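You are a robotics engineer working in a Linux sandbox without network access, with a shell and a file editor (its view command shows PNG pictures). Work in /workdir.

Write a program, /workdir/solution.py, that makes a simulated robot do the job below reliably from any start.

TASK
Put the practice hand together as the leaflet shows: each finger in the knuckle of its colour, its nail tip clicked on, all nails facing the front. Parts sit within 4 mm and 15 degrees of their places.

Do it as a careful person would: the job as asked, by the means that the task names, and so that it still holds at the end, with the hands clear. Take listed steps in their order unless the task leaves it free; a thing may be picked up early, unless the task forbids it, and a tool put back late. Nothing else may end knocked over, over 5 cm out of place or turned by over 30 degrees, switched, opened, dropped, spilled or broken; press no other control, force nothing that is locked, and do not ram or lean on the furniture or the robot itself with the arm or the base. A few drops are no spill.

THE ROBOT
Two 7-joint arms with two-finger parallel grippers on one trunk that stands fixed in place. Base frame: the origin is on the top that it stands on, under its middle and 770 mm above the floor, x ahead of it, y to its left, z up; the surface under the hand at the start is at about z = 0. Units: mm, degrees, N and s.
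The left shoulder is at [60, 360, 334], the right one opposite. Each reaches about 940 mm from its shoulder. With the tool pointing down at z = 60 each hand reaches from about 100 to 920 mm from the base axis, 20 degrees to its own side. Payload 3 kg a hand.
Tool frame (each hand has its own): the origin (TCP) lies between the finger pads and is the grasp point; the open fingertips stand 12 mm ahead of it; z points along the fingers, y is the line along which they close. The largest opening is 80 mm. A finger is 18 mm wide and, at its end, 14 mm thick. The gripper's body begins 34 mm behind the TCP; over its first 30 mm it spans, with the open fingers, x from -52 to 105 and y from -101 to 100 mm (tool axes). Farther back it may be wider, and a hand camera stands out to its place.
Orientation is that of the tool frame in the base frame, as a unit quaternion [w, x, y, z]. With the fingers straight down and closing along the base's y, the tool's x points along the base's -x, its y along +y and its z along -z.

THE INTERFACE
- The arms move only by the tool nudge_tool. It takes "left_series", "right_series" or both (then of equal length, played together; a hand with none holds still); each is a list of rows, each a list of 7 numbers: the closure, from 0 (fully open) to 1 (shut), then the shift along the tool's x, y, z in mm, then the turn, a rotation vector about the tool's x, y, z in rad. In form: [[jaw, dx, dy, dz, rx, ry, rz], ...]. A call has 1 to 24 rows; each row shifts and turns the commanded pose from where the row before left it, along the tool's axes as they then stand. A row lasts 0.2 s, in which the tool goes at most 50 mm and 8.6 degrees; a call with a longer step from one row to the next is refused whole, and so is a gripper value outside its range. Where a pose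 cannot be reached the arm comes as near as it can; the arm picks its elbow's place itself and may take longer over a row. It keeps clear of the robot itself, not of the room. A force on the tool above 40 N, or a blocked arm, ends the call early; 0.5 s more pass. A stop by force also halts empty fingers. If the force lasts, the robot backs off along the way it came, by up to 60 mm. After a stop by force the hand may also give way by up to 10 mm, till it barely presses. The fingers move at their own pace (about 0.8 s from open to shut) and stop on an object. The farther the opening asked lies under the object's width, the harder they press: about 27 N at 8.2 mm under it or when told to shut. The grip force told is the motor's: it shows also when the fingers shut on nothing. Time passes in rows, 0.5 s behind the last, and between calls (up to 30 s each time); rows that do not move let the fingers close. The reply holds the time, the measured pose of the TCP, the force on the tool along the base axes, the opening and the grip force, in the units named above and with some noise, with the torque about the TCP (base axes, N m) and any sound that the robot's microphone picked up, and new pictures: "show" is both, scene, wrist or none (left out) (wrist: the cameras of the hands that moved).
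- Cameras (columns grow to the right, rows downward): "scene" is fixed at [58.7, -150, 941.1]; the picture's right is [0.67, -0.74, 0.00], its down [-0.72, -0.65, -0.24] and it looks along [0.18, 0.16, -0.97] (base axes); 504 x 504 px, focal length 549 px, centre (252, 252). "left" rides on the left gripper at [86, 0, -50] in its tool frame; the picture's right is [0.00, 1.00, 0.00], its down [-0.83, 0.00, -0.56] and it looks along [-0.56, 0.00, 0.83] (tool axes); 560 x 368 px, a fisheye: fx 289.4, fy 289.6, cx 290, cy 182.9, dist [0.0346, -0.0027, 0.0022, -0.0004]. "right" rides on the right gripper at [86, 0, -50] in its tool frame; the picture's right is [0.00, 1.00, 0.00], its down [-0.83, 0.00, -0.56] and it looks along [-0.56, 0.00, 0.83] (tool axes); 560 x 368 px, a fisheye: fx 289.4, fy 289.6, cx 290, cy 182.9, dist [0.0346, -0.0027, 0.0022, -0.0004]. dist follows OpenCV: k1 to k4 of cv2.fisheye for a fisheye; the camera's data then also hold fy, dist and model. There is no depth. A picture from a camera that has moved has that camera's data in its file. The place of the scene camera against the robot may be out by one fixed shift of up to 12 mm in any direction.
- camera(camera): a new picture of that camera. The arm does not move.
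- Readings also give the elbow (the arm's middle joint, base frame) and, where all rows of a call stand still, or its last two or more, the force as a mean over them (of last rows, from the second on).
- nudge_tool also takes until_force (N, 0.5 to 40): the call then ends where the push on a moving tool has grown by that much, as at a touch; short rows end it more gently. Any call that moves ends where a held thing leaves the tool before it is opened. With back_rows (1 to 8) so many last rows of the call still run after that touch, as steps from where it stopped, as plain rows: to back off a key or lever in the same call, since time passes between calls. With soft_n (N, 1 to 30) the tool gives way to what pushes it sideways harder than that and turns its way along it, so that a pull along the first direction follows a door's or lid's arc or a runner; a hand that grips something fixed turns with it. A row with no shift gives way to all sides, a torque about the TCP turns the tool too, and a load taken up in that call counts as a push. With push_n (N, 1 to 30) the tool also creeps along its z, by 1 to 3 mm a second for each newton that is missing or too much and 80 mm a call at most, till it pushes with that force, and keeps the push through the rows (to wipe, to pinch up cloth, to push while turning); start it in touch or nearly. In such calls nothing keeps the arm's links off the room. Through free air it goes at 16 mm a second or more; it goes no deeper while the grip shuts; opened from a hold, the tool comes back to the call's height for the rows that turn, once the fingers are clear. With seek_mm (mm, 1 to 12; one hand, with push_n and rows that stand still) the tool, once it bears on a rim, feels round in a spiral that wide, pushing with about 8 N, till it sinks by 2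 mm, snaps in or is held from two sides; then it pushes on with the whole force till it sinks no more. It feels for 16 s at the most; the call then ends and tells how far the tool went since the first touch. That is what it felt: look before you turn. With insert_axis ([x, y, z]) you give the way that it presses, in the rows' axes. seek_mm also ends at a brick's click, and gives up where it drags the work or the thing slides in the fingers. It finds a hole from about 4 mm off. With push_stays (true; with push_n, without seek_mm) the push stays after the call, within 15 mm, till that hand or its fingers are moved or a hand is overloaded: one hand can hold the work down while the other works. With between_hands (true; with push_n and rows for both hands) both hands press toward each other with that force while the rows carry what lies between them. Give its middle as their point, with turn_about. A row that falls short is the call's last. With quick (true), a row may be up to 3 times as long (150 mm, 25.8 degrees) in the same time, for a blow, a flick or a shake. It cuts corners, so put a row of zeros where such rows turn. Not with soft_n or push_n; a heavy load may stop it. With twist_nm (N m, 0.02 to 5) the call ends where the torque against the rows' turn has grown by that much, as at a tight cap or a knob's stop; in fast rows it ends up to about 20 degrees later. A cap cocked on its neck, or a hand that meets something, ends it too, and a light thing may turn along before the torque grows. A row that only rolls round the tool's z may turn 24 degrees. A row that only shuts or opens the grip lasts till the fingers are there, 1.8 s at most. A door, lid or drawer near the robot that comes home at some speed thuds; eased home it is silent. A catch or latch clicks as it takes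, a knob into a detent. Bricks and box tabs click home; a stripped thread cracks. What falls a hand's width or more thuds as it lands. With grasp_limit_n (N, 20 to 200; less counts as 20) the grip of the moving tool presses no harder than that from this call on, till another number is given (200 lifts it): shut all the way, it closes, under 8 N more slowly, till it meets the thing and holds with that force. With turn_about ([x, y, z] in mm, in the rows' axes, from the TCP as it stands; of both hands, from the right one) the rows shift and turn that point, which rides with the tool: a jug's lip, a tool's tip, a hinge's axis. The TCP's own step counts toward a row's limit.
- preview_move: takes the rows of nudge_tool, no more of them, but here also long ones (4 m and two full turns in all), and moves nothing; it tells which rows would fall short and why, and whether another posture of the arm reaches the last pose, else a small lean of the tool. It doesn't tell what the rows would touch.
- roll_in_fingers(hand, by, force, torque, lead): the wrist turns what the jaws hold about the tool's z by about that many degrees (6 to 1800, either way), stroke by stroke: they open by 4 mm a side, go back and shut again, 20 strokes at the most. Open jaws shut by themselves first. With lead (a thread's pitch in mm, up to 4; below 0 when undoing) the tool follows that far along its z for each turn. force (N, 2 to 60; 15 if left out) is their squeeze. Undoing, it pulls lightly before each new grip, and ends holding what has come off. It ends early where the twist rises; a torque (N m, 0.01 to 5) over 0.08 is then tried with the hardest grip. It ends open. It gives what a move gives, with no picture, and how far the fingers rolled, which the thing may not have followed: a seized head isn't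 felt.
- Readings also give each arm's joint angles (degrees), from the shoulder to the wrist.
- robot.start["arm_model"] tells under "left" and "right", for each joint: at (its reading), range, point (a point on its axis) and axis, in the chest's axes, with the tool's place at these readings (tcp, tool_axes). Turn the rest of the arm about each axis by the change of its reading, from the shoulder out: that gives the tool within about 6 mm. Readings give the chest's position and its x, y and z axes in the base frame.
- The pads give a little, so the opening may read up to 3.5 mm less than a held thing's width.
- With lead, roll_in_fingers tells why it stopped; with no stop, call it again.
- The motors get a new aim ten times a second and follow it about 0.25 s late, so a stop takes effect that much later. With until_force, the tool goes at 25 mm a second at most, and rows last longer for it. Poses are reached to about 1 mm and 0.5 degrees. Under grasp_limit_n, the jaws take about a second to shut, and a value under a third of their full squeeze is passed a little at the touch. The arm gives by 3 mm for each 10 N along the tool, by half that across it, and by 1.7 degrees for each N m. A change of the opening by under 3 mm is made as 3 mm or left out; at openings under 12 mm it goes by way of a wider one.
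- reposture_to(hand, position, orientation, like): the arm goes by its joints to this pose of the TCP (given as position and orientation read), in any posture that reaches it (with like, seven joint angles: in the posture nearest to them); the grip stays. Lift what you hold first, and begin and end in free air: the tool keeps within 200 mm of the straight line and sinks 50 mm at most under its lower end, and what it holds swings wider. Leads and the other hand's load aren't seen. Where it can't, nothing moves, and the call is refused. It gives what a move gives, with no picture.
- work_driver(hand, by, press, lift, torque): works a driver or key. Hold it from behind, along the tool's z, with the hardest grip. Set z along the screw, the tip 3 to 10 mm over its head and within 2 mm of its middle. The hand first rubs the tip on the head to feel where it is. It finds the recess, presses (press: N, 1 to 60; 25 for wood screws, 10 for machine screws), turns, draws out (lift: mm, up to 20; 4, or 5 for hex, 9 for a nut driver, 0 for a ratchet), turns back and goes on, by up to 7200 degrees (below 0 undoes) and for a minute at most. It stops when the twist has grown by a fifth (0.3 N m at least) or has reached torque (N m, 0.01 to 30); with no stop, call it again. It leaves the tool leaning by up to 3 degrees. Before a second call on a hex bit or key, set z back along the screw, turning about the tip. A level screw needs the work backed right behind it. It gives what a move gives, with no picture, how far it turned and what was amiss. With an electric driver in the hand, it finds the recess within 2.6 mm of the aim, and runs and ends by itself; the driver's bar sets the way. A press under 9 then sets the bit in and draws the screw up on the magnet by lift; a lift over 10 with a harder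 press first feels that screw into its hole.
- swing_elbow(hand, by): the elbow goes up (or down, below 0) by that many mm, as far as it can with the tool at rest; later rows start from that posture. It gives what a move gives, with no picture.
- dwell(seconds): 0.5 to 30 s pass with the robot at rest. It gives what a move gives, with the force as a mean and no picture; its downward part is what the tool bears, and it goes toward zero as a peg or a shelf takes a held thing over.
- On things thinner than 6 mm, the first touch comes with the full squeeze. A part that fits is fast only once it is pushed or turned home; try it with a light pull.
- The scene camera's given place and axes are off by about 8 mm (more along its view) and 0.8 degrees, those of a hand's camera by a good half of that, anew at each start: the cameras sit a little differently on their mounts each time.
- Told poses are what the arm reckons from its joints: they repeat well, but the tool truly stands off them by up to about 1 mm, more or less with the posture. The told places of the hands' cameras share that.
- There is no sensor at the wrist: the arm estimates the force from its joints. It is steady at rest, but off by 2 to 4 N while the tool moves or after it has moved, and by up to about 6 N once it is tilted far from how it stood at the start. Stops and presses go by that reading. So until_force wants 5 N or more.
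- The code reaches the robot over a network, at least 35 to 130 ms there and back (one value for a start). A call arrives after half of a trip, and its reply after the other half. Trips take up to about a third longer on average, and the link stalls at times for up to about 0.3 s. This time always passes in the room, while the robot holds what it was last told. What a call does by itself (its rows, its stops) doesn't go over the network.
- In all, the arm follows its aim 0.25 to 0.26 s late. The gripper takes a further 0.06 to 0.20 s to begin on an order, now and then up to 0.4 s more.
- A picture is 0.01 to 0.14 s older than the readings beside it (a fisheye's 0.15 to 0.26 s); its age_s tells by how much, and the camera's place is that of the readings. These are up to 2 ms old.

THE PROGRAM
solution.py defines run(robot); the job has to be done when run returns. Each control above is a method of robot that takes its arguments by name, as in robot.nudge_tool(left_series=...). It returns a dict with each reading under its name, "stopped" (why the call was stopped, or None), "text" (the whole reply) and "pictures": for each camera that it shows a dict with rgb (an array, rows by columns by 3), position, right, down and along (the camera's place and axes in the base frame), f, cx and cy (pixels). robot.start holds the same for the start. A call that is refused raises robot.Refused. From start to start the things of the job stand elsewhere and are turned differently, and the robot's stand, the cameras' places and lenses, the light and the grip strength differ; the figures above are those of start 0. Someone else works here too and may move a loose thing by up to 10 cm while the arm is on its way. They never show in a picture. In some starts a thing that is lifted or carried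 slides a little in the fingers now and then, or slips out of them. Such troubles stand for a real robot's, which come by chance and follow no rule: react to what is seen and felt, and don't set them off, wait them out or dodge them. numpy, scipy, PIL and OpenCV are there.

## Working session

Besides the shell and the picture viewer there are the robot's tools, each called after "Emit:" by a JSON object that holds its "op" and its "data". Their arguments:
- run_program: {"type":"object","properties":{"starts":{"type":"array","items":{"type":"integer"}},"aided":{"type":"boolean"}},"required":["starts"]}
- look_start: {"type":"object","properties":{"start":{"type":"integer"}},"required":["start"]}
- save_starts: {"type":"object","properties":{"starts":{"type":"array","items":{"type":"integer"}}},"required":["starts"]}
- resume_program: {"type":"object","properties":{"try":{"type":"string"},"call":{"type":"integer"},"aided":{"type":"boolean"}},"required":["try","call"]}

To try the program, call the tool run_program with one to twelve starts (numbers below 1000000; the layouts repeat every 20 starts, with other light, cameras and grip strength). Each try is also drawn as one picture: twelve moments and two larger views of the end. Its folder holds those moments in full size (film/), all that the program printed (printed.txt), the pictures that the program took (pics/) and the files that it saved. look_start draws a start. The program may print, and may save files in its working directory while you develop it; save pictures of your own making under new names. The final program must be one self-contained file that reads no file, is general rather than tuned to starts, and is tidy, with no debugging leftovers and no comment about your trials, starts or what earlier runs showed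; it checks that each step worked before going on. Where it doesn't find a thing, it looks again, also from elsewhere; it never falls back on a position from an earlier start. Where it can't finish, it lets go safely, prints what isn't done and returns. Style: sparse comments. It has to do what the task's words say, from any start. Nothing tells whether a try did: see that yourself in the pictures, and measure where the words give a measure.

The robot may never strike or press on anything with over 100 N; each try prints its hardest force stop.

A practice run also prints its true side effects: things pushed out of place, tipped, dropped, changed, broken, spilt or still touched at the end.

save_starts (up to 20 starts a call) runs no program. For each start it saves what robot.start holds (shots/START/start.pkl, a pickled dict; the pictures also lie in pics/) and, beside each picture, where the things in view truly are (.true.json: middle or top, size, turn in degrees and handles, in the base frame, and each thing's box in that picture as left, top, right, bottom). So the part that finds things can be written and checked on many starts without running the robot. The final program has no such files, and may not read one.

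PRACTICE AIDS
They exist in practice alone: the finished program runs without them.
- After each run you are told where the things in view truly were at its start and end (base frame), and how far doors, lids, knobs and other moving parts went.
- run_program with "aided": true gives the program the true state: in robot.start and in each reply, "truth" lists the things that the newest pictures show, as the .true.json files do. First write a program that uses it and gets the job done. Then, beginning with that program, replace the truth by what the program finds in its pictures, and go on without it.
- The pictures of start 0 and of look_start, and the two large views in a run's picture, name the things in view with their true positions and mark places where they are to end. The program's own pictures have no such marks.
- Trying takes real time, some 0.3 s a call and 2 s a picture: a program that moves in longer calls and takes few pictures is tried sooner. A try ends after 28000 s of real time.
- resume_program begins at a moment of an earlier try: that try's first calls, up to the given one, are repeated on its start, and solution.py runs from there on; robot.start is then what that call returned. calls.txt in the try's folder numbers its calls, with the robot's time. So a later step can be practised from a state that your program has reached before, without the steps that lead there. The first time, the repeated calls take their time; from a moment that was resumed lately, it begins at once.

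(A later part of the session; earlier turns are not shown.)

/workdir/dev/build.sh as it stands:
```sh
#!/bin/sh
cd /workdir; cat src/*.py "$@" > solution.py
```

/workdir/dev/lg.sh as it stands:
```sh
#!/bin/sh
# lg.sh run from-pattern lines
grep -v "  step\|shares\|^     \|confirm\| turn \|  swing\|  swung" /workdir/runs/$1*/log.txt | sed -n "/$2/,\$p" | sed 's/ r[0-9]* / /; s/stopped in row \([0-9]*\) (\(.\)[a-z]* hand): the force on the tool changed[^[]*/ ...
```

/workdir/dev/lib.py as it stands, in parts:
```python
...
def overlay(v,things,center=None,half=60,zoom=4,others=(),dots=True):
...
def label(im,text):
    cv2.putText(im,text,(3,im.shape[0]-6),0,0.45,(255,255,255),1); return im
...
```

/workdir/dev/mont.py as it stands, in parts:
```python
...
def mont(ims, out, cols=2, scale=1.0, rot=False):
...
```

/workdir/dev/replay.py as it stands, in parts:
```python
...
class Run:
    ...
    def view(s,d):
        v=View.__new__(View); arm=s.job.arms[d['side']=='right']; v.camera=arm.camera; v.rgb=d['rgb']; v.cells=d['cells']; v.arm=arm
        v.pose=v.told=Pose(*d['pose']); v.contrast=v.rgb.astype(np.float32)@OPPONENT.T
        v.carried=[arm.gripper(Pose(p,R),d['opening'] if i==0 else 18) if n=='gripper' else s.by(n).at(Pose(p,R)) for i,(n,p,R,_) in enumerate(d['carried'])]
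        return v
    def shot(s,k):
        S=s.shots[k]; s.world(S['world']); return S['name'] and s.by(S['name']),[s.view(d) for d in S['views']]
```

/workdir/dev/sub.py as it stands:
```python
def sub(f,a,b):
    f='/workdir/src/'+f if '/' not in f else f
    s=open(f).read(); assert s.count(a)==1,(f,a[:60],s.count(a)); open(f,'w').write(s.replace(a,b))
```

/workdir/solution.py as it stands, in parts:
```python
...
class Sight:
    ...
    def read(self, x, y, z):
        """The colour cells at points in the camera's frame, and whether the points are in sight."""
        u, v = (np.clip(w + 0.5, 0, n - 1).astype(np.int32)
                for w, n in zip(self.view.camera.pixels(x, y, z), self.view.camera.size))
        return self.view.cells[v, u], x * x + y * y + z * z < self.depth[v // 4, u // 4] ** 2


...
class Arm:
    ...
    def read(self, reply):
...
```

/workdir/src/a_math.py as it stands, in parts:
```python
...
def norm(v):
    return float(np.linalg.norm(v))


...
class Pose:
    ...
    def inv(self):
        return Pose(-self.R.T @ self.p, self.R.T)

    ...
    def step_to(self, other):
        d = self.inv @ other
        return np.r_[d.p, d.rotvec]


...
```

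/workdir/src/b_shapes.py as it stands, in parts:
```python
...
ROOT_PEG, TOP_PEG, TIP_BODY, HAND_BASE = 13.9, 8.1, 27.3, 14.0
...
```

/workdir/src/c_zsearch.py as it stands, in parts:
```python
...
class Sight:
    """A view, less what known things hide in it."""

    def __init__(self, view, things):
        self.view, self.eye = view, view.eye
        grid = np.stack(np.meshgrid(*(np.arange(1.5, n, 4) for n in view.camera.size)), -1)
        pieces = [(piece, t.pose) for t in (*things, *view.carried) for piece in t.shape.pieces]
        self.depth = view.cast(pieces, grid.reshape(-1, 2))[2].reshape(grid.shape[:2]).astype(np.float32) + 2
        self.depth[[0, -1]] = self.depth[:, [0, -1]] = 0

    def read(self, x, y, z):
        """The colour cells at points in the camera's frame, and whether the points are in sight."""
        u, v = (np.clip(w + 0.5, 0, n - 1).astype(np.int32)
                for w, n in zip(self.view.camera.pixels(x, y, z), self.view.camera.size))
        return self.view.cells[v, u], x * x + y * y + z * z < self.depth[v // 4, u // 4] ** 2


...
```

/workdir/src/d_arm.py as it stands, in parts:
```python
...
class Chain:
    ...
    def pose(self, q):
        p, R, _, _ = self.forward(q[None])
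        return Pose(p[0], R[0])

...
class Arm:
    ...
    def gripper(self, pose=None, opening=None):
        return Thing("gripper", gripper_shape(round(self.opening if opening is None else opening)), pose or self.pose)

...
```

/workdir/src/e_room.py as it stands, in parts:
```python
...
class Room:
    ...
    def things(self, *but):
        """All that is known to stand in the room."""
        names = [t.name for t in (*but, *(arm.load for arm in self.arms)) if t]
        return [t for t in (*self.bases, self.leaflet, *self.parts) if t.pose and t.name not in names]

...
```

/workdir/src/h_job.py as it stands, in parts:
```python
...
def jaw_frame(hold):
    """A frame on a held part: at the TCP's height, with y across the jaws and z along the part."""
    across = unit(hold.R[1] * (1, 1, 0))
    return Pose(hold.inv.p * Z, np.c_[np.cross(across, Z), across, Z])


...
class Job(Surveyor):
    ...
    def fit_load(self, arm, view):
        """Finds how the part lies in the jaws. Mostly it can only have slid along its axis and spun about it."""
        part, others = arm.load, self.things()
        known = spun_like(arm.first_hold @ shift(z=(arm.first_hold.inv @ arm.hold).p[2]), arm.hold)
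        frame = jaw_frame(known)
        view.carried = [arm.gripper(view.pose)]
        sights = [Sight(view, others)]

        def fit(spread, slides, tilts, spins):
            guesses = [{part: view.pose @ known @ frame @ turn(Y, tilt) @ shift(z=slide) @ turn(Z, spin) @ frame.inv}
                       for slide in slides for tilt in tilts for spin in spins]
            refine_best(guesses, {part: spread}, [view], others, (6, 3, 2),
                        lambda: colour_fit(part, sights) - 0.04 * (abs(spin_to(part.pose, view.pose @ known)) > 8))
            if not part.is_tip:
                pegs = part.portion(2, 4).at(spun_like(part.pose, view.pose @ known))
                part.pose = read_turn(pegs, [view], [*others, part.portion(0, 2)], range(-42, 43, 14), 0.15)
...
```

```bash
cd /workdir/dev; cat > /tmp/p.py <<'EOF'
from sub import sub
sub('c_zsearch.py','''    """A view, less what known things hide in it."""

    def __init__(self, view, things):
        self.view, self.eye = view, view.eye
        grid = np.stack(np.meshgrid(*(np.arange(1.5, n, 4) for n in view.camera.size)), -1)
        pieces = [(piece, t.pose) for t in (*things, *view.carried) for piece in t.shape.pieces]
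''','''    """A view, less what known things, other than the one sought, hide in it."""

    def __init__(self, view, things, sought=None):
        self.view, self.eye = view, view.eye
        grid = np.stack(np.meshgrid(*(np.arange(1.5, n, 4) for n in view.camera.size)), -1)
        pieces = [(piece, t.pose) for t in (*things, *view.carried) if t.name != sought for piece in t.shape.pieces]
''')
sub('h_job.py','''        frame = jaw_frame(known)
        view.carried = [arm.gripper(view.pose)]
        sights = [Sight(view, others)]
''','''        frame, sights = jaw_frame(known), [Sight(view, others, part.name)]
''')
EOF
PYTHONPATH=. python3 /tmp/p.py; cat lib.py | head -60
cat > t106.py <<'EOF'
from replay import *
import re, time
import lib
names=sys.argv[1:]
for n in names:
  for d in sorted(glob.glob('/workdir/runs/%s*'%n)):
    nm=d.split('/')[-1]; r=Run(nm); j=r.job
    ks=[k for k,S in enumerate(r.shots) if S['tag']=='load']
    out=[];t0=time.time()
    for k in ks:
        p,views=r.shot(k); v=views[-1]; arm=v.arm
        rec=v.pose.inv@p.pose
        try: j.fit_load(arm,v)
        except Trouble as e: print(nm,k,e); continue
        fr=jaw_frame(rec)
        dd=(rec@fr).step_to(arm.hold@fr)*(1,1,1,57,57,57)
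        foot=norm(rec((0,0,0 if p.is_tip else -ROOT_PEG))[:2]-arm.hold((0,0,0 if p.is_tip else -ROOT_PEG))[:2])
        out.append((foot,abs(dd[2]),abs(dd[5])))
        if foot>0.35 or abs(dd[2])>1 or abs(dd[5])>4: print(' ',nm,k,p.name,dd.round(1),'foot %.2f'%foot)
    print(nm,len(ks),'%.1fs each'%((time.time()-t0)/max(1,len(ks))),np.percentile(out,[50,95],axis=0).round(2).tolist(),flush=True)
EOF
sh build.sh; (python3 t106.py 038_start63 038_start75 042_start80 042_start83 > /tmp/a.txt 2>&1 &  python3 t106.py 042_start84 042_start86 042_start95 042_start97 > /tmp/b.txt 2>&1; wait); cat /tmp/a.txt /tmp/b.txt | cut -c1-200
```

```text
import pickle,glob,sys,time,os
os.environ['OMP_NUM_THREADS']='1'; os.environ['OPENBLAS_NUM_THREADS']='1'
sys.path.insert(0,'/workdir/dev')
from mont import mont
def dbg(*a):
    if os.environ.get("DBG") and a[0] in os.environ["DBG"].split(","): print("   ",*[x for x in a if not isinstance(x,(Thing,Room)) and not (isinstance(x,list) and x and isinstance(x[0],View))])
for f in sorted(glob.glob('/workdir/src/*.py')): exec(compile(open(f).read(),f,'exec'))
np.set_printoptions(suppress=True,precision=2,linewidth=200)
class Rb: pass
def mkroom(D):
    r=Rb(); r.start=D['start']; return Room(r)
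def mkview(room,l):
    arm=room.arms[l['side']=='right']; keep=arm.pose,arm.opening
    arm.pose=Pose(l['p'],l['R']); arm.opening=l['opening']
    v=View(l['pic'],arm); v.tag=l.get('tag'); v.side=l['side']; arm.pose,arm.opening=keep
    return v
def load(s):
    D=pickle.load(open(f'/workdir/ds/{s}.pkl','rb')); room=mkroom(D)
    return D,room,[mkview(room,l) for l in D['log']]
def ps(p): return '%s %s'%(p.p.round(2),np.degrees(p.rotvec).round(2))
def yaw_of(p): return np.degrees(np.arctan2(p.R[1,0],p.R[0,0]))
def wrap(a): return (a+180)%360-180
def overlay(v,things,center=None,half=60,zoom=4,others=(),dots=True):
    c=np.round(v.project(center)).astype(int) if center is not None else np.array([280,184])
    hx,hy=(half,half) if center is not None else (280,184)
    M=np.array([[zoom,0,-zoom*(c[0]-hx)],[0,zoom,-zoom*(c[1]-hy)]],float)
    im=cv2.warpAffine(np.ascontiguousarray(v.rgb[...,::-1]),M,(int(2*hx*zoom),int(2*hy*zoom)),flags=cv2.INTER_CUBIC)
    for t in things:
        o=v.outline(t,[x for x in list(things)+list(others) if x is not t])
        if o:
            for u in o.pixels:
                x,y=np.round(M@np.r_[u,1]).astype(int); k=2 if zoom>2 else 1
                if 0<=x<im.shape[1]-1 and 0<=y<im.shape[0]-1: im[y:y+k,x:x+k]=(255,255,0)
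    return im[::-1,::-1].copy()
def label(im,text):
    cv2.putText(im,text,(3,im.shape[0]-6),0,0.45,(255,255,255),1); return im
PAL=np.array([(0,110,170),(190,190,255),(255,255,255),(70,70,70),(0,0,255),(0,255,255),(0,255,0),(255,80,0),(255,0,200)],float)
def classes(v): return (np.moveaxis(chances()[:9,v.cells],0,-1)@PAL).astype(np.uint8)[::-1,::-1].copy()
  038_start63 72 thumb nail tip [ -0.1  -0.    0.    0.1   0.1 -14.8] foot 0.10
  038_start63 75 thumb nail tip [  0.    0.   -0.    0.    0.  -19.2] foot 0.03
  038_start63 78 thumb nail tip [  0.    0.   -0.    0.    0.  -22.4] foot 0.02
  038_start63 85 thumb nail tip [ -0.    0.    0.   -0.    0.1 -11.7] foot 0.03
  038_start63 90 thumb nail tip [ 0.  -0.  -0.   0.1 -0.  13.6] foot 0.02
  038_start63 93 thumb nail tip [  0.    0.   -0.   -0.1   0.  -20.3] foot 0.02
  038_start63 94 thumb nail tip [  0.    0.    0.   -0.1   0.  -21.5] foot 0.00
  038_start63 97 thumb nail tip [ -0.   -0.    0.    0.    0.1 -12.8] foot 0.06
  038_start63 101 thumb nail tip [ -0.   -0.    0.   -0.    0.  -11.2] foot 0.04
  038_start63 102 thumb nail tip [ -0.   -0.    0.    0.    0.1 -12.5] foot 0.04
  038_start63 110 thumb nail tip [  0.    0.   -0.   -0.    0.  -10.7] foot 0.01
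  038_start63 117 thumb nail tip [-0.1  0.  -0.   0.1 -2.2 -0.5] foot 0.58
  038_start63 120 thumb nail tip [ -0.   -0.    0.   -0.    0.  -12.5] foot 0.07
  038_start63 126 thumb nail tip [ -0.    0.    0.   -0.    0.  -11.1] foot 0.03
  038_start63 130 thumb nail tip [  0.    0.    0.   -0.1   0.  -19.9] foot 0.04
  038_start63 141 thumb nail tip [ 0.   0.  -0.   0.   0.  -8.2] foot 0.02
  038_start63 142 thumb nail tip [ 0.  -0.   0.  -0.   0.  -8.4] foot 0.01
  038_start63 145 thumb nail tip [  0.    0.   -0.   -0.    0.  -16.1] foot 0.03
  038_start63 149 thumb nail tip [  0.    0.   -0.   -0.    0.  -15.5] foot 0.04
  038_start63 150 thumb nail tip [  0.    0.   -0.   -0.    0.1 -19.6] foot 0.02
  038_start63 158 thumb nail tip [  0.    0.1  -0.   -0.1   0.1 -21.7] foot 0.04
  038_start63 165 thumb nail tip [ -0.   -0.    0.   -0.    0.  -14.6] foot 0.01
038_start63 86 0.3s each [[0.0, 0.0, 0.0], [0.06, 0.03, 19.8]]
  038_start75 74 little nail tip [ -0.1   0.1   0.5  -0.3   0.5 -20.8] foot 0.32
  038_start75 77 little nail tip [ -0.    0.2   0.3  -0.2   0.2 -21.7] foot 0.18
  038_start75 80 little nail tip [ -0.    0.    0.2  -0.2   0.1 -20.9] foot 0.10
  038_start75 83 little nail tip [  0.    0.2   0.1  -0.3   0.  -18.3] foot 0.04
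  038_start75 84 little nail tip [ -0.    0.    0.2  -0.1   0.1 -17.6] foot 0.06
  038_start75 87 little nail tip [ -0.   -0.1  -0.    0.1  -0.1 -21.8] foot 0.07
  038_start75 88 little nail tip [ -0.3   0.3   0.5  -3.    2.5 -21.4] foot 1.77
038_start75 42 0.3s each [[0.0, 0.0, 0.0], [0.18, 0.32, 21.4]]
042_start80 42 0.3s each [[0.0, 0.0, 0.0], [0.01, 0.01, 0.01]]
042_start83 41 0.3s each [[0.0, 0.0, 0.0], [0.0, 0.0, 0.02]]
042_start84 42 0.3s each [[0.0, 0.0, 0.0], [0.0, 0.0, 0.02]]
042_start86 43 0.3s each [[0.0, 0.0, 0.0], [0.0, 0.0, 0.0]]
042_start95 43 0.3s each [[0.0, 0.0, 0.0], [0.0, 0.0, 0.0]]
042_start97 43 0.3s each [[0.0, 0.0, 0.0], [0.0, 0.0, 0.01]]
```

```bash
cd /workdir/dev; cat > t107.py <<'EOF'
from replay import *
ims=[]
for nm,k in [('038_start63',78),('038_start63',93),('038_start75',77),('038_start75',87)]:
    r=Run(nm); j=r.job
    p,views=r.shot(k); v=views[-1]; arm=v.arm
    ims.append(label(overlay(v,[p],p.centre,60,3,j.things(p)),'%d old'%k))
    j.fit_load(arm,v)
    ims.append(label(overlay(v,[p],p.centre,60,3,j.things(p)),'%d new'%k))
mont(ims,'/workdir/v/a.png',4)
EOF
python3 t107.py; sh lg.sh 038_start75 'little nail|down|trouble' 60 170 | tail -42
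```

```text
(no output)
```

View /workdir/v/a.png

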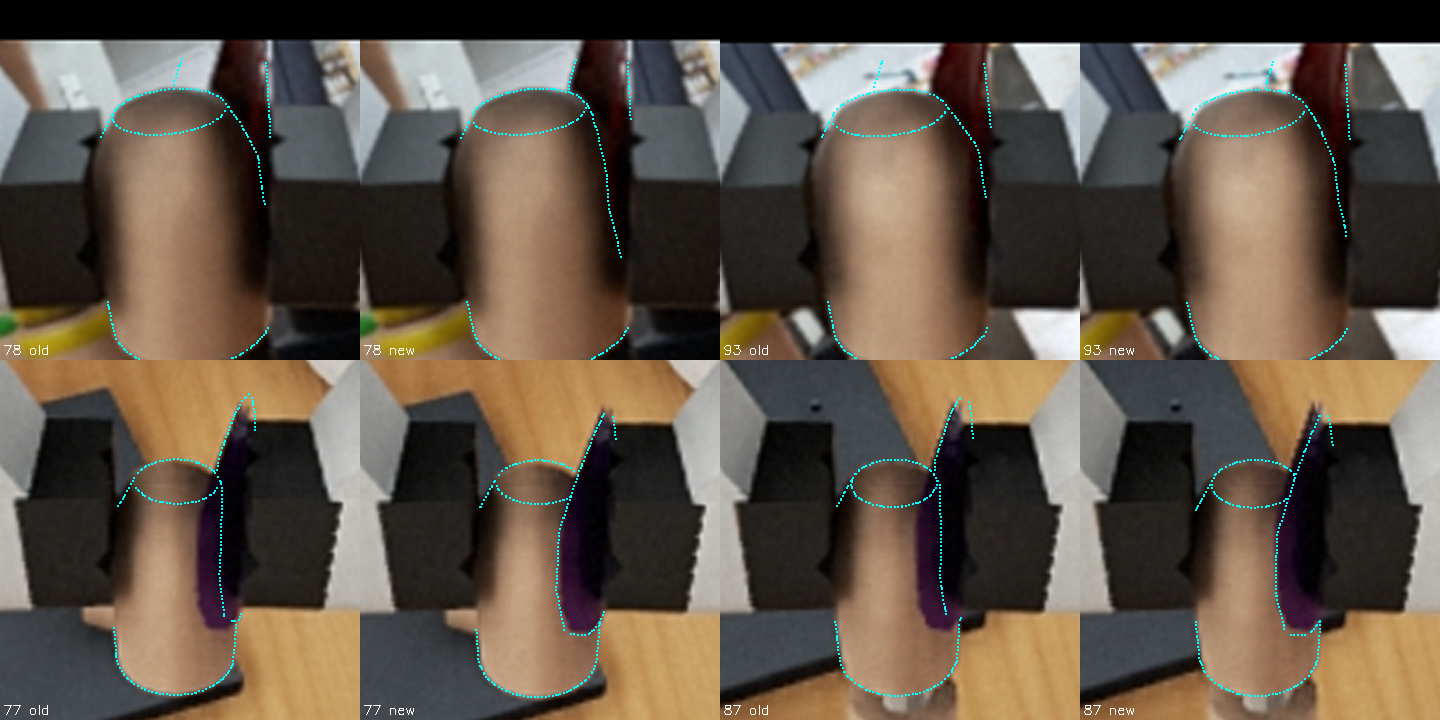

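```bash
cd /workdir; sh dev/build.sh dev/dbg.py; python3 -c "import ast;ast.parse(open('solution.py').read())"
```

```text
(no output)
```

Emit:
{"op": "run_program", "data": {"starts": [100,101,102,103,104,105,106,107,108,109,110,111]}}

```text
start 100: the program ran to its end; ended at 725 s after 479 calls; force stops 0; side effects: none; picture: runs/043_start100/film.png
truly, at the start (base frame, mm): practice hand middle [256.0, 20.0, 66.0], turned -91.0 degrees; practice thumb middle [354.0, 272.0, 29.0], turned -91.0 degrees; practice index finger middle [329.0, 164.0, 40.0], turned -123.0 degrees; practice middle finger middle [284.0, 260.0, 45.0], turned -95.0 degrees; practice ring finger middle [341.0, 218.0, 42.0], turned -78.0 degrees; practice little finger middle [272.0, 205.0, 34.0], turned -113.0 degrees; red nail tip middle [249.0, -212.0, 31.0], turned -118.0 degrees; yellow nail tip middle [287.0, -240.0, 20.0], turned 167.0 degrees; green nail tip middle [245.0, -278.0, 21.0], turned -127.0 degrees; blue nail tip middle [318.0, -201.0, 31.0], turned -111.0 degrees; purple nail tip middle [293.0, -308.0, 31.0], turned -89.0 degrees; practice hand leaflet middle [597.0, -126.0, 133.0], turned -103.0 degrees; finger block middle [312.0, 225.0, 10.0], turned -103.0 degrees
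truly, at the end (base frame, mm): practice hand middle [256.0, 20.0, 66.0], turned -91.0 degrees; practice thumb middle [258.0, 90.0, 98.0], turned -92.0 degrees; practice index finger middle [257.0, 59.0, 147.0], turned -90.0 degrees; practice middle finger middle [256.0, 31.0, 156.0], turned -91.0 degrees; practice ring finger middle [256.0, 4.0, 150.0], turned -91.0 degrees; practice little finger middle [255.0, -22.0, 133.0], turned -92.0 degrees; red nail tip middle [258.0, 110.0, 125.0], turned -91.0 degrees; yellow nail tip middle [257.0, 64.0, 192.0], turned -93.0 degrees; green nail tip middle [256.0, 31.0, 206.0], turned -94.0 degrees; blue nail tip middle [255.0, 0.0, 197.0], turned -90.0 degrees; purple nail tip middle [254.0, -31.0, 170.0], turned -90.0 degrees
the practice hand is complete

start 101: the program ran to its end; ended at 698 s after 466 calls; force stops 0; side effects: none; picture: runs/043_start101/film.png
truly, at the start (base frame, mm): practice hand middle [244.0, -8.0, 66.0], turned -105.0 degrees; practice thumb middle [346.0, 368.0, 10.0], turned -1.0 degrees; practice index finger middle [329.0, 174.0, 40.0], turned -112.0 degrees; practice middle finger middle [267.0, 259.0, 45.0], turned -84.0 degrees; practice ring finger middle [331.0, 229.0, 42.0], turned -67.0 degrees; practice little finger middle [265.0, 203.0, 34.0], turned -102.0 degrees; red nail tip middle [222.0, -195.0, 31.0], turned -102.0 degrees; yellow nail tip middle [288.0, -220.0, 31.0], turned -77.0 degrees; green nail tip middle [225.0, -251.0, 31.0], turned -65.0 degrees; blue nail tip middle [286.0, -165.0, 31.0], turned -95.0 degrees; purple nail tip middle [291.0, -275.0, 31.0], turned -73.0 degrees; practice hand leaflet middle [614.0, -90.0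, 133.0], turned -93.0 degrees; finger block middle [301.0, 230.0, 10.0], turned -92.0 degrees; nail tip board middle [259.0, -221.0, 9.0], turned -87.0 degrees
truly, at the end (base frame, mm): practice hand middle [244.0, -9.0, 66.0], turned -105.0 degrees; practice thumb middle [262.0, 59.0, 98.0], turned -106.0 degrees; practice index finger middle [254.0, 29.0, 147.0], turned -104.0 degrees; practice middle finger middle [247.0, 2.0, 156.0], turned -104.0 degrees; practice ring finger middle [240.0, -24.0, 150.0], turned -105.0 degrees; practice little finger middle [233.0, -49.0, 133.0], turned -104.0 degrees; red nail tip middle [267.0, 78.0, 125.0], turned -105.0 degrees; yellow nail tip middle [255.0, 34.0, 192.0], turned -104.0 degrees; green nail tip middle [246.0, 2.0, 206.0], turned -107.0 degrees; blue nail tip middle [239.0, -28.0, 197.0], turned -106.0 degrees; purple nail tip middle [230.0, -58.0, 170.0], turned -105.0 degrees
the practice hand is complete

start 102: the program ran to its end; ended at 757 s after 490 calls; force stops 0; side effects: none; picture: runs/043_start102/film.png
truly, at the start (base frame, mm): practice hand middle [274.0, 33.0, 66.0], turned -82.0 degrees; practice thumb middle [300.0, 366.0, 10.0], turned -178.0 degrees; practice index finger middle [325.0, 171.0, 40.0], turned -110.0 degrees; practice middle finger middle [260.0, 254.0, 45.0], turned -82.0 degrees; practice ring finger middle [325.0, 226.0, 42.0], turned -65.0 degrees; practice little finger middle [260.0, 198.0, 34.0], turned -100.0 degrees; red nail tip middle [251.0, -215.0, 21.0], turned 150.0 degrees; yellow nail tip middle [324.0, -235.0, 31.0], turned -81.0 degrees; green nail tip middle [259.0, -262.0, 31.0], turned -69.0 degrees; blue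 nail tip middle [325.0, -180.0, 31.0], turned -99.0 degrees; purple nail tip middle [323.0, -290.0, 31.0], turned -77.0 degrees; practice hand leaflet middle [598.0, -145.0, 133.0], turned -107.0 degrees; nail tip board middle [295.0, -234.0, 9.0], turned -91.0 degrees
truly, at the end (base frame, mm): practice hand middle [274.0, 33.0, 66.0], turned -82.0 degrees; practice thumb middle [263.0, 103.0, 98.0], turned -84.0 degrees; practice index finger middle [268.0, 71.0, 147.0], turned -81.0 degrees; practice middle finger middle [272.0, 44.0, 156.0], turned -79.0 degrees; practice ring finger middle [276.0, 17.0, 150.0], turned -80.0 degrees; practice little finger middle [280.0, -9.0, 133.0], turned -79.0 degrees; red nail tip middle [260.0, 122.0, 125.0], turned -79.0 degrees; yellow nail tip middle [267.0, 77.0, 192.0], turned -78.0 degrees; green nail tip middle [272.0, 44.0, 206.0], turned -81.0 degrees; blue nail tip middle [276.0, 13.0, 197.0], turned -81.0 degrees; purple nail tip middle [281.0, -20.0, 170.0], turned -80.0 degrees
the practice hand is complete

start 103: the program ran to its end; ended at 781 s after 492 calls; force stops 0; side effects: none; picture: runs/043_start103/film.png
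truly, at the start (base frame, mm): practice hand middle [243.0, 23.0, 66.0], turned -126.0 degrees; practice thumb middle [364.0, 286.0, 29.0], turned -96.0 degrees; practice index finger middle [329.0, 182.0, 40.0], turned -128.0 degrees; practice middle finger middle [293.0, 281.0, 45.0], turned -100.0 degrees; practice ring finger middle [346.0, 234.0, 42.0], turned -83.0 degrees; practice little finger middle [276.0, 228.0, 34.0], turned -118.0 degrees; red nail tip middle [236.0, -219.0, 31.0], turned -110.0 degrees; yellow nail tip middle [298.0, -253.0, 31.0], turned -85.0 degrees; green nail tip middle [231.0, -275.0, 31.0], turned -73.0 degrees; blue nail tip middle [280.0, -206.0, 20.0], turned -79.0 degrees; purple nail tip middle [293.0, -308.0, 31.0], turned -81.0 degrees; nail tip board middle [269.0, -251.0, 9.0], turned -95.0 degrees; practice hand leaflet middle [615.0, -128.0, 133.0], turned -83.0 degrees; finger block middle [318.0, 243.0, 10.0], turned -108.0 degrees
truly, at the end (base frame, mm): practice hand middle [244.0, 23.0, 66.0], turned -126.0 degrees; practice thumb middle [285.0, 80.0, 98.0], turned -126.0 degrees; practice index finger middle [266.0, 55.0, 147.0], turned -126.0 degrees; practice middle finger middle [250.0, 32.0, 156.0], turned -123.0 degrees; practice ring finger middle [234.0, 10.0, 150.0], turned -125.0 degrees; practice little finger middle [218.0, -12.0, 133.0], turned -126.0 degrees; red nail tip middle [296.0, 96.0, 125.0], turned -125.0 degrees; yellow nail tip middle [269.0, 59.0, 191.0], turned -123.0 degrees; green nail tip middle [250.0, 32.0, 206.0], turned -122.0 degrees; blue nail tip middle [231.0, 7.0, 197.0], turned -122.0 degrees; purple nail tip middle [210.0, -21.0, 170.0], turned -123.0 degrees
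the practice hand is complete

start 104: the program ran to its end; ended at 938 s after 591 calls; force stops 0; side effects: none; picture: runs/043_start104/film.png
truly, at the start (base frame, mm): practice hand middle [335.0, 29.0, 66.0], turned -117.0 degrees; practice thumb middle [392.0, 302.0, 10.0], turned -83.0 degrees; practice index finger middle [317.0, 182.0, 40.0], turned -103.0 degrees; practice middle finger middle [243.0, 256.0, 45.0], turned -75.0 degrees; practice ring finger middle [311.0, 236.0, 42.0], turned -58.0 degrees; practice little finger middle [250.0, 200.0, 34.0], turned -93.0 degrees; red nail tip middle [228.0, -239.0, 31.0], turned -91.0 degrees; yellow nail tip middle [298.0, -250.0, 31.0], turned -66.0 degrees; green nail tip middle [253.0, -283.0, 21.0], turned -106.0 degrees; blue nail tip middle [284.0, -197.0, 31.0], turned -84.0 degrees; purple nail tip middle [311.0, -304.0, 31.0], turned -62.0 degrees; practice hand leaflet middle [616.0, -79.0, 133.0], turned -100.0 degrees; nail tip board middle [269.0, -257.0, 9.0], turned -76.0 degrees
truly, at the end (base frame, mm): practice hand middle [335.0, 29.0, 66.0], turned -117.0 degrees; practice thumb middle [367.0, 92.0, 98.0], turned -117.0 degrees; practice index finger middle [352.0, 64.0, 147.0], turned -115.0 degrees; practice middle finger middle [340.0, 39.0, 156.0], turned -118.0 degrees; practice ring finger middle [328.0, 15.0, 150.0], turned -118.0 degrees; practice little finger middle [315.0, -9.0, 133.0], turned -116.0 degrees; red nail tip middle [375.0, 110.0, 125.0], turned -117.0 degrees; yellow nail tip middle [354.0, 69.0, 192.0], turned -114.0 degrees; green nail tip middle [340.0, 39.0, 206.0], turned -119.0 degrees; blue nail tip middle [325.0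, 12.0, 197.0], turned -116.0 degrees; purple nail tip middle [309.0, -19.0, 170.0], turned -115.0 degrees
the thumb finger is not as it was
the practice hand is complete

start 105: the program ran to its end; ended at 1119 s after 698 calls; force stops 0; side effects: none; picture: runs/043_start105/film.png
truly, at the start (base frame, mm): practice hand middle [315.0, -30.0, 66.0], turned 22.0 degrees; practice thumb middle [239.0, 356.0, 10.0], turned 6.0 degrees; practice index finger middle [340.0, 175.0, 40.0], turned -102.0 degrees; practice middle finger middle [263.0, 248.0, 45.0], turned -74.0 degrees; practice ring finger middle [332.0, 229.0, 42.0], turned -57.0 degrees; practice little finger middle [272.0, 192.0, 34.0], turned -92.0 degrees; red nail tip middle [230.0, -245.0, 31.0], turned -81.0 degrees; yellow nail tip middle [301.0, -244.0, 31.0], turned -56.0 degrees; green nail tip middle [252.0, -276.0, 21.0], turned -129.0 degrees; blue nail tip middle [279.0, -194.0, 31.0], turned -74.0 degrees; purple nail tip middle [308.0, -294.0, 20.0], turned 151.0 degrees; practice hand leaflet middle [602.0, -42.0, 133.0], turned -72.0 degrees; nail tip board middle [274.0, -256.0, 9.0], turned -66.0 degrees
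truly, at the end (base frame, mm): practice hand middle [315.0, -30.0, 66.0], turned 22.0 degrees; practice thumb middle [250.0, -56.0, 98.0], turned 22.0 degrees; practice index finger middle [280.0, -45.0, 147.0], turned 22.0 degrees; practice middle finger middle [305.0, -34.0, 156.0], turned 23.0 degrees; practice ring finger middle [330.0, -24.0, 150.0], turned 23.0 degrees; practice little finger middle [355.0, -14.0, 133.0], turned 22.0 degrees; red nail tip middle [232.0, -64.0, 125.0], turned 21.0 degrees; yellow nail tip middle [275.0, -47.0, 191.0], turned 21.0 degrees; green nail tip middle [305.0, -34.0, 206.0], turned 20.0 degrees; blue nail tip middle [334.0, -22.0, 197.0], turned 23.0 degrees; purple nail tip middle [367.0, -10.0, 170.0], turned 21.0 degrees
the place of the thumb finger is not where it was
the place of the thumb finger is not where it was
the practice hand is complete

start 106: the program ran to its end; ended at 910 s after 591 calls; force stops 0; side effects: none; picture: runs/043_start106/film.png
truly, at the start (base frame, mm): practice hand middle [260.0, -4.0, 66.0], turned -175.0 degrees; practice thumb middle [379.0, 227.0, 10.0], turned -89.0 degrees; practice index finger middle [305.0, 180.0, 40.0], turned -111.0 degrees; practice middle finger middle [242.0, 264.0, 45.0], turned -83.0 degrees; practice ring finger middle [306.0, 235.0, 42.0], turned -66.0 degrees; practice little finger middle [241.0, 208.0, 34.0], turned -101.0 degrees; red nail tip middle [255.0, -217.0, 31.0], turned -105.0 degrees; yellow nail tip middle [320.0, -246.0, 31.0], turned -80.0 degrees; green nail tip middle [240.0, -265.0, 21.0], turned -31.0 degrees; blue nail tip middle [320.0, -191.0, 31.0], turned -98.0 degrees; purple nail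 tip middle [303.0, -296.0, 20.0], turned 19.0 degrees; practice hand leaflet middle [601.0, -86.0, 133.0], turned -108.0 degrees; nail tip board middle [290.0, -246.0, 9.0], turned -90.0 degrees
truly, at the end (base frame, mm): practice hand middle [260.0, -4.0, 66.0], turned -175.0 degrees; practice thumb middle [330.0, 1.0, 98.0], turned -175.0 degrees; practice index finger middle [299.0, -1.0, 147.0], turned -175.0 degrees; practice middle finger middle [271.0, -4.0, 156.0], turned -176.0 degrees; practice ring finger middle [244.0, -6.0, 150.0], turned -175.0 degrees; practice little finger middle [218.0, -8.0, 133.0], turned -175.0 degrees; red nail tip middle [350.0, 3.0, 125.0], turned -173.0 degrees; yellow nail tip middle [305.0, 0.0, 192.0], turned -173.0 degrees; green nail tip middle [271.0, -3.0, 206.0], turned -171.0 degrees; blue nail tip middle [240.0, -6.0, 197.0], turned -173.0 degrees; purple nail tip middle [206.0, -8.0, 170.0], turned -176.0 degrees
the little nail tip is not seen in its place
the practice hand is complete

start 107: the program ran to its end; ended at 847 s after 564 calls; force stops 0; side effects: none; picture: runs/043_start107/film.png
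truly, at the start (base frame, mm): practice hand middle [230.0, -21.0, 66.0], turned -105.0 degrees; practice thumb middle [170.0, 171.0, 24.0], turned 26.0 degrees; practice index finger middle [301.0, 178.0, 40.0], turned -117.0 degrees; practice middle finger middle [247.0, 268.0, 45.0], turned -89.0 degrees; practice ring finger middle [308.0, 232.0, 42.0], turned -72.0 degrees; practice little finger middle [240.0, 213.0, 34.0], turned -107.0 degrees; red nail tip middle [201.0, -216.0, 31.0], turned -100.0 degrees; yellow nail tip middle [271.0, -222.0, 20.0], turned -126.0 degrees; green nail tip middle [193.0, -254.0, 21.0], turned -102.0 degrees; blue nail tip middle [263.0, -184.0, 31.0], turned -93.0 degrees; purple nail tip middle [272.0, -294.0, 31.0], turned -71.0 degrees; practice hand leaflet middle [527.0, -162.0, 133.0], turned -79.0 degrees; nail tip board middle [238.0, -241.0, 9.0], turned -85.0 degrees
truly, at the end (base frame, mm): practice hand middle [230.0, -21.0, 66.0], turned -105.0 degrees; practice thumb middle [249.0, 47.0, 98.0], turned -105.0 degrees; practice index finger middle [240.0, 16.0, 147.0], turned -106.0 degrees; practice middle finger middle [232.0, -11.0, 156.0], turned -105.0 degrees; practice ring finger middle [225.0, -36.0, 150.0], turned -107.0 degrees; practice little finger middle [218.0, -62.0, 133.0], turned -105.0 degrees; red nail tip middle [254.0, 66.0, 125.0], turned -106.0 degrees; yellow nail tip middle [241.0, 21.0, 192.0], turned -99.0 degrees; green nail tip middle [232.0, -11.0, 206.0], turned -106.0 degrees; blue nail tip middle [224.0, -40.0, 197.0], turned -104.0 degrees; purple nail tip middle [214.0, -74.0, 170.0], turned -105.0 degrees
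the thumb nail tip is not seen in its place
the practice hand is complete

start 108: the program ran to its end; ended at 1579 s after 972 calls; force stops 0; side effects: none; picture: runs/043_start108/film.png
truly, at the start (base frame, mm): practice hand middle [271.0, -33.0, 66.0], turned -93.0 degrees; practice thumb middle [212.0, 362.0, 10.0], turned 180.0 degrees; practice index finger middle [341.0, 171.0, 40.0], turned -105.0 degrees; practice middle finger middle [269.0, 249.0, 45.0], turned -77.0 degrees; practice ring finger middle [336.0, 226.0, 42.0], turned -60.0 degrees; practice little finger middle [274.0, 193.0, 34.0], turned -95.0 degrees; red nail tip middle [228.0, -207.0, 21.0], turned -153.0 degrees; yellow nail tip middle [301.0, -235.0, 31.0], turned -86.0 degrees; green nail tip middle [234.0, -257.0, 31.0], turned -74.0 degrees; blue nail tip middle [301.0, -196.0, 20.0], turned 20.0 degrees; purple nail tip middle [282.0, -280.0, 20.0], turned -28.0 degrees; practice hand leaflet middle [621.0, -55.0, 133.0], turned -89.0 degrees; nail tip board middle [272.0, -232.0, 9.0], turned -96.0 degrees
truly, at the end (base frame, mm): practice hand middle [274.0, -55.0, 66.0], turned -95.0 degrees; practice thumb middle [280.0, 15.0, 98.0], turned -95.0 degrees; practice index finger middle [277.0, -16.0, 147.0], turned -95.0 degrees; practice middle finger middle [275.0, -44.0, 156.0], turned -95.0 degrees; practice ring finger middle [273.0, -71.0, 150.0], turned -94.0 degrees; practice little finger middle [271.0, -97.0, 133.0], turned -92.0 degrees; red nail tip middle [281.0, 35.0, 125.0], turned -93.0 degrees; yellow nail tip middle [277.0, -11.0, 191.0], turned -93.0 degrees; green nail tip middle [275.0, -44.0, 206.0], turned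 -95.0 degrees; blue nail tip middle [272.0, -75.0, 197.0], turned -92.0 degrees; purple nail tip middle [270.0, -106.0, 170.0], turned -99.0 degrees
the thumb finger is not seen in its place
the thumb finger slipped out
the practice hand is complete

start 109: the program ran to its end; ended at 675 s after 456 calls; force stops 0; side effects: none; picture: runs/043_start109/film.png
truly, at the start (base frame, mm): practice hand middle [298.0, -32.0, 66.0], turned -77.0 degrees; practice thumb middle [300.0, 321.0, 24.0], turned -90.0 degrees; practice index finger middle [344.0, 165.0, 40.0], turned -114.0 degrees; practice middle finger middle [284.0, 251.0, 45.0], turned -86.0 degrees; practice ring finger middle [347.0, 219.0, 42.0], turned -69.0 degrees; practice little finger middle [280.0, 196.0, 34.0], turned -104.0 degrees; red nail tip middle [235.0, -196.0, 21.0], turned 98.0 degrees; yellow nail tip middle [313.0, -248.0, 31.0], turned -86.0 degrees; green nail tip middle [246.0, -269.0, 31.0], turned -74.0 degrees; blue nail tip middle [319.0, -193.0, 31.0], turned -104.0 degrees; purple nail tip middle [308.0, -302.0, 31.0], turned -82.0 degrees; practice hand leaflet middle [643.0, -113.0, 133.0], turned -103.0 degrees; nail tip board middle [284.0, -245.0, 9.0], turned -96.0 degrees; finger block middle [317.0, 221.0, 10.0], turned -94.0 degrees
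truly, at the end (base frame, mm): practice hand middle [298.0, -32.0, 66.0], turned -77.0 degrees; practice thumb middle [282.0, 36.0, 98.0], turned -78.0 degrees; practice index finger middle [289.0, 6.0, 147.0], turned -76.0 degrees; practice middle finger middle [296.0, -22.0, 156.0], turned -77.0 degrees; practice ring finger middle [301.0, -48.0, 150.0], turned -76.0 degrees; practice little finger middle [307.0, -73.0, 133.0], turned -77.0 degrees; red nail tip middle [278.0, 56.0, 125.0], turned -74.0 degrees; yellow nail tip middle [288.0, 11.0, 191.0], turned -75.0 degrees; green nail tip middle [295.0, -22.0, 206.0], turned -76.0 degrees; blue nail tip middle [302.0, -52.0, 197.0], turned -77.0 degrees; purple nail tip middle [309.0, -82.0, 170.0], turned -75.0 degrees
the practice hand is complete

start 110: the program ran to its end; ended at 729 s after 472 calls; force stops 0; side effects: none; picture: runs/043_start110/film.png
truly, at the start (base frame, mm): practice hand middle [321.0, 0.0, 66.0], turned -36.0 degrees; practice thumb middle [370.0, 234.0, 24.0], turned -131.0 degrees; practice index finger middle [281.0, 186.0, 40.0], turned -120.0 degrees; practice middle finger middle [232.0, 279.0, 45.0], turned -92.0 degrees; practice ring finger middle [291.0, 240.0, 42.0], turned -75.0 degrees; practice little finger middle [222.0, 224.0, 34.0], turned -110.0 degrees; red nail tip middle [245.0, -201.0, 31.0], turned -112.0 degrees; yellow nail tip middle [307.0, -236.0, 31.0], turned -87.0 degrees; green nail tip middle [239.0, -257.0, 31.0], turned -75.0 degrees; blue nail tip middle [293.0, -182.0, 20.0], turned -31.0 degrees; purple nail tip middle [300.0, -291.0, 31.0], turned -83.0 degrees; practice hand leaflet middle [637.0, -162.0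, 133.0], turned -79.0 degrees; nail tip board middle [277.0, -233.0, 9.0], turned -97.0 degrees; finger block middle [261.0, 245.0, 10.0], turned -100.0 degrees
truly, at the end (base frame, mm): practice hand middle [321.0, 0.0, 66.0], turned -36.0 degrees; practice thumb middle [264.0, 41.0, 98.0], turned -36.0 degrees; practice index finger middle [290.0, 23.0, 147.0], turned -36.0 degrees; practice middle finger middle [313.0, 6.0, 156.0], turned -35.0 degrees; practice ring finger middle [334.0, -10.0, 150.0], turned -34.0 degrees; practice little finger middle [356.0, -26.0, 133.0], turned -36.0 degrees; red nail tip middle [248.0, 52.0, 125.0], turned -35.0 degrees; yellow nail tip middle [285.0, 26.0, 192.0], turned -34.0 degrees; green nail tip middle [312.0, 6.0, 206.0], turned -32.0 degrees; blue nail tip middle [337.0, -12.0, 197.0], turned -37.0 degrees; purple nail tip middle [365.0, -33.0, 170.0], turned -34.0 degrees
the practice hand is complete

start 111: the program ran to its end; ended at 723 s after 475 calls; force stops 0; side effects: none; picture: runs/043_start111/film.png
truly, at the start (base frame, mm): practice hand middle [282.0, 3.0, 66.0], turned -135.0 degrees; practice thumb middle [367.0, 146.0, 24.0], turned -51.0 degrees; practice index finger middle [299.0, 186.0, 40.0], turned -109.0 degrees; practice middle finger middle [232.0, 267.0, 45.0], turned -81.0 degrees; practice ring finger middle [297.0, 241.0, 42.0], turned -64.0 degrees; practice little finger middle [233.0, 211.0, 34.0], turned -99.0 degrees; red nail tip middle [232.0, -188.0, 21.0], turned -17.0 degrees; yellow nail tip middle [310.0, -214.0, 31.0], turned -85.0 degrees; green nail tip middle [243.0, -237.0, 31.0], turned -73.0 degrees; blue nail tip middle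 [315.0, -160.0, 31.0], turned -103.0 degrees; purple nail tip middle [306.0, -269.0, 31.0], turned -81.0 degrees; practice hand leaflet middle [576.0, -169.0, 133.0], turned -101.0 degrees; nail tip board middle [281.0, -212.0, 9.0], turned -95.0 degrees
truly, at the end (base frame, mm): practice hand middle [282.0, 3.0, 66.0], turned -135.0 degrees; practice thumb middle [331.0, 53.0, 98.0], turned -135.0 degrees; practice index finger middle [309.0, 31.0, 147.0], turned -133.0 degrees; practice middle finger middle [290.0, 11.0, 156.0], turned -136.0 degrees; practice ring finger middle [271.0, -8.0, 150.0], turned -134.0 degrees; practice little finger middle [253.0, -27.0, 133.0], turned -136.0 degrees; red nail tip middle [345.0, 68.0, 125.0], turned -131.0 degrees; yellow nail tip middle [313.0, 35.0, 192.0], turned -131.0 degrees; green nail tip middle [290.0, 11.0, 206.0], turned -133.0 degrees; blue nail tip middle [267.0, -12.0, 197.0], turned -135.0 degrees; purple nail tip middle [246.0, -33.0, 170.0], turned -135.0 degrees
the practice hand is complete
```

```bash
cd /workdir; cat dev/lg.sh; for s in 104 105 106 107 108; do echo == $s; grep -n -B7 'trouble' runs/043_start$s/log.txt | grep -v -E 'swing|swung|step' | cut -c1-210; done
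```

```text
#!/bin/sh
# lg.sh run from-pattern lines
grep -v "  step\|shares\|^     \|confirm\| turn \|  swing\|  swung" /workdir/runs/$1*/log.txt | sed -n "/$2/,\$p" | sed 's/ r[0-9]* / /; s/stopped in row \([0-9]*\) (\(.\)[a-z]* hand): the force on the tool changed[^[]*/force \1 \2 /; s/  */ /g' | cut -c1-${4:-150} | head -$3
== 104
220-c219 t343 r315 fetch thumb finger right 2.49 False
225-c224 t353 r324 shares thumb finger 0.72 0.90
226-c227 t363 r331 fit#37 thumb finger 0.30 [-0.15  0.18 -0.68 -0.39 -1.81 15.28]
== 105
287-c307 t511 r511 load#43 thumb finger 0.63 [ 0.06 -0.   -0.12 -0.03 -0.09  1.18]
288-c307 t511 r511 base#44 practice hand 0.74 [-0.61  1.17 -0.    0.   -0.    0.21]
289-c307 t511 r511 socket 0.83 [-0.04 -0.08  0.  ]
290-c307 t511 r511 shares practice hand 0.32
--
361-c351 t588 r588 load#47 thumb finger 0.65 [-0.01  0.   -0.12 -0.05 -0.02  0.45]
362-c351 t588 r588 base#48 practice hand 0.83 [-0.56  0.5  -0.    0.   -0.    0.22]
363-c351 t588 r588 socket 0.85 [-0.13 -0.07  0.  ]
364-c351 t588 r588 shares practice hand 0.24
== 106
456-c501 t749 r794   !nudge_tool ['heard: snap']
457-c501 t749 r794 down -0.87 [ 0.68 -0.59 -0.87 -0.03  0.02 -0.13] [-2.5 -3.9  9.5] True
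458-c506 t753 r800 seated#112 little nail tip
459-c506 t753 r800 shares little nail tip 0.73 0.16
== 107
343-c359 t538 r537   !nudge_tool stopped in row 13 (left hand): the force on the tool changed by as much as was asked; the commanded pose now lies on the row's line, as far along as the tool got ['heard: snap']
344-c359 t538 r537 down -0.51 [ 0.17 -1.03 -0.51  0.13  0.07  0.04] [0.6 0.6 3.9] True
345-c364 t542 r542 seated#81 thumb nail tip
346-c364 t542 r542 shares thumb nail tip 0.47 0.24
== 108
368-c397 t623 r665 socket 0.12 [ 0.01 -0.02 -0.  ]
372-c401 t631 r673 down -5.50 [ 2.06 -0.1  -5.11  0.15  0.    0.27] [1.1 1.7 2.9] True
373-c406 t635 r679 seated#80 thumb finger
374-c406 t635 r679 shares thumb finger 0.52 0.17
--
484-c493 t791 r806 fit#83 thumb finger 0.51 [ -0.28   1.05   0.94  -1.2    0.57 118.92]
487-c497 t797 r809 grip -2.50 [-0.19  0.28 -0.26] [ 0.   2.3 -0.1]
488-c499 t801 r817 set down thumb finger [419.58 274.69  16.69]
490-c500 t808 r822   !reposture_to stopped (right hand): the held thing left the tool; the commanded pose is now the measured one ['heard: thud']
```

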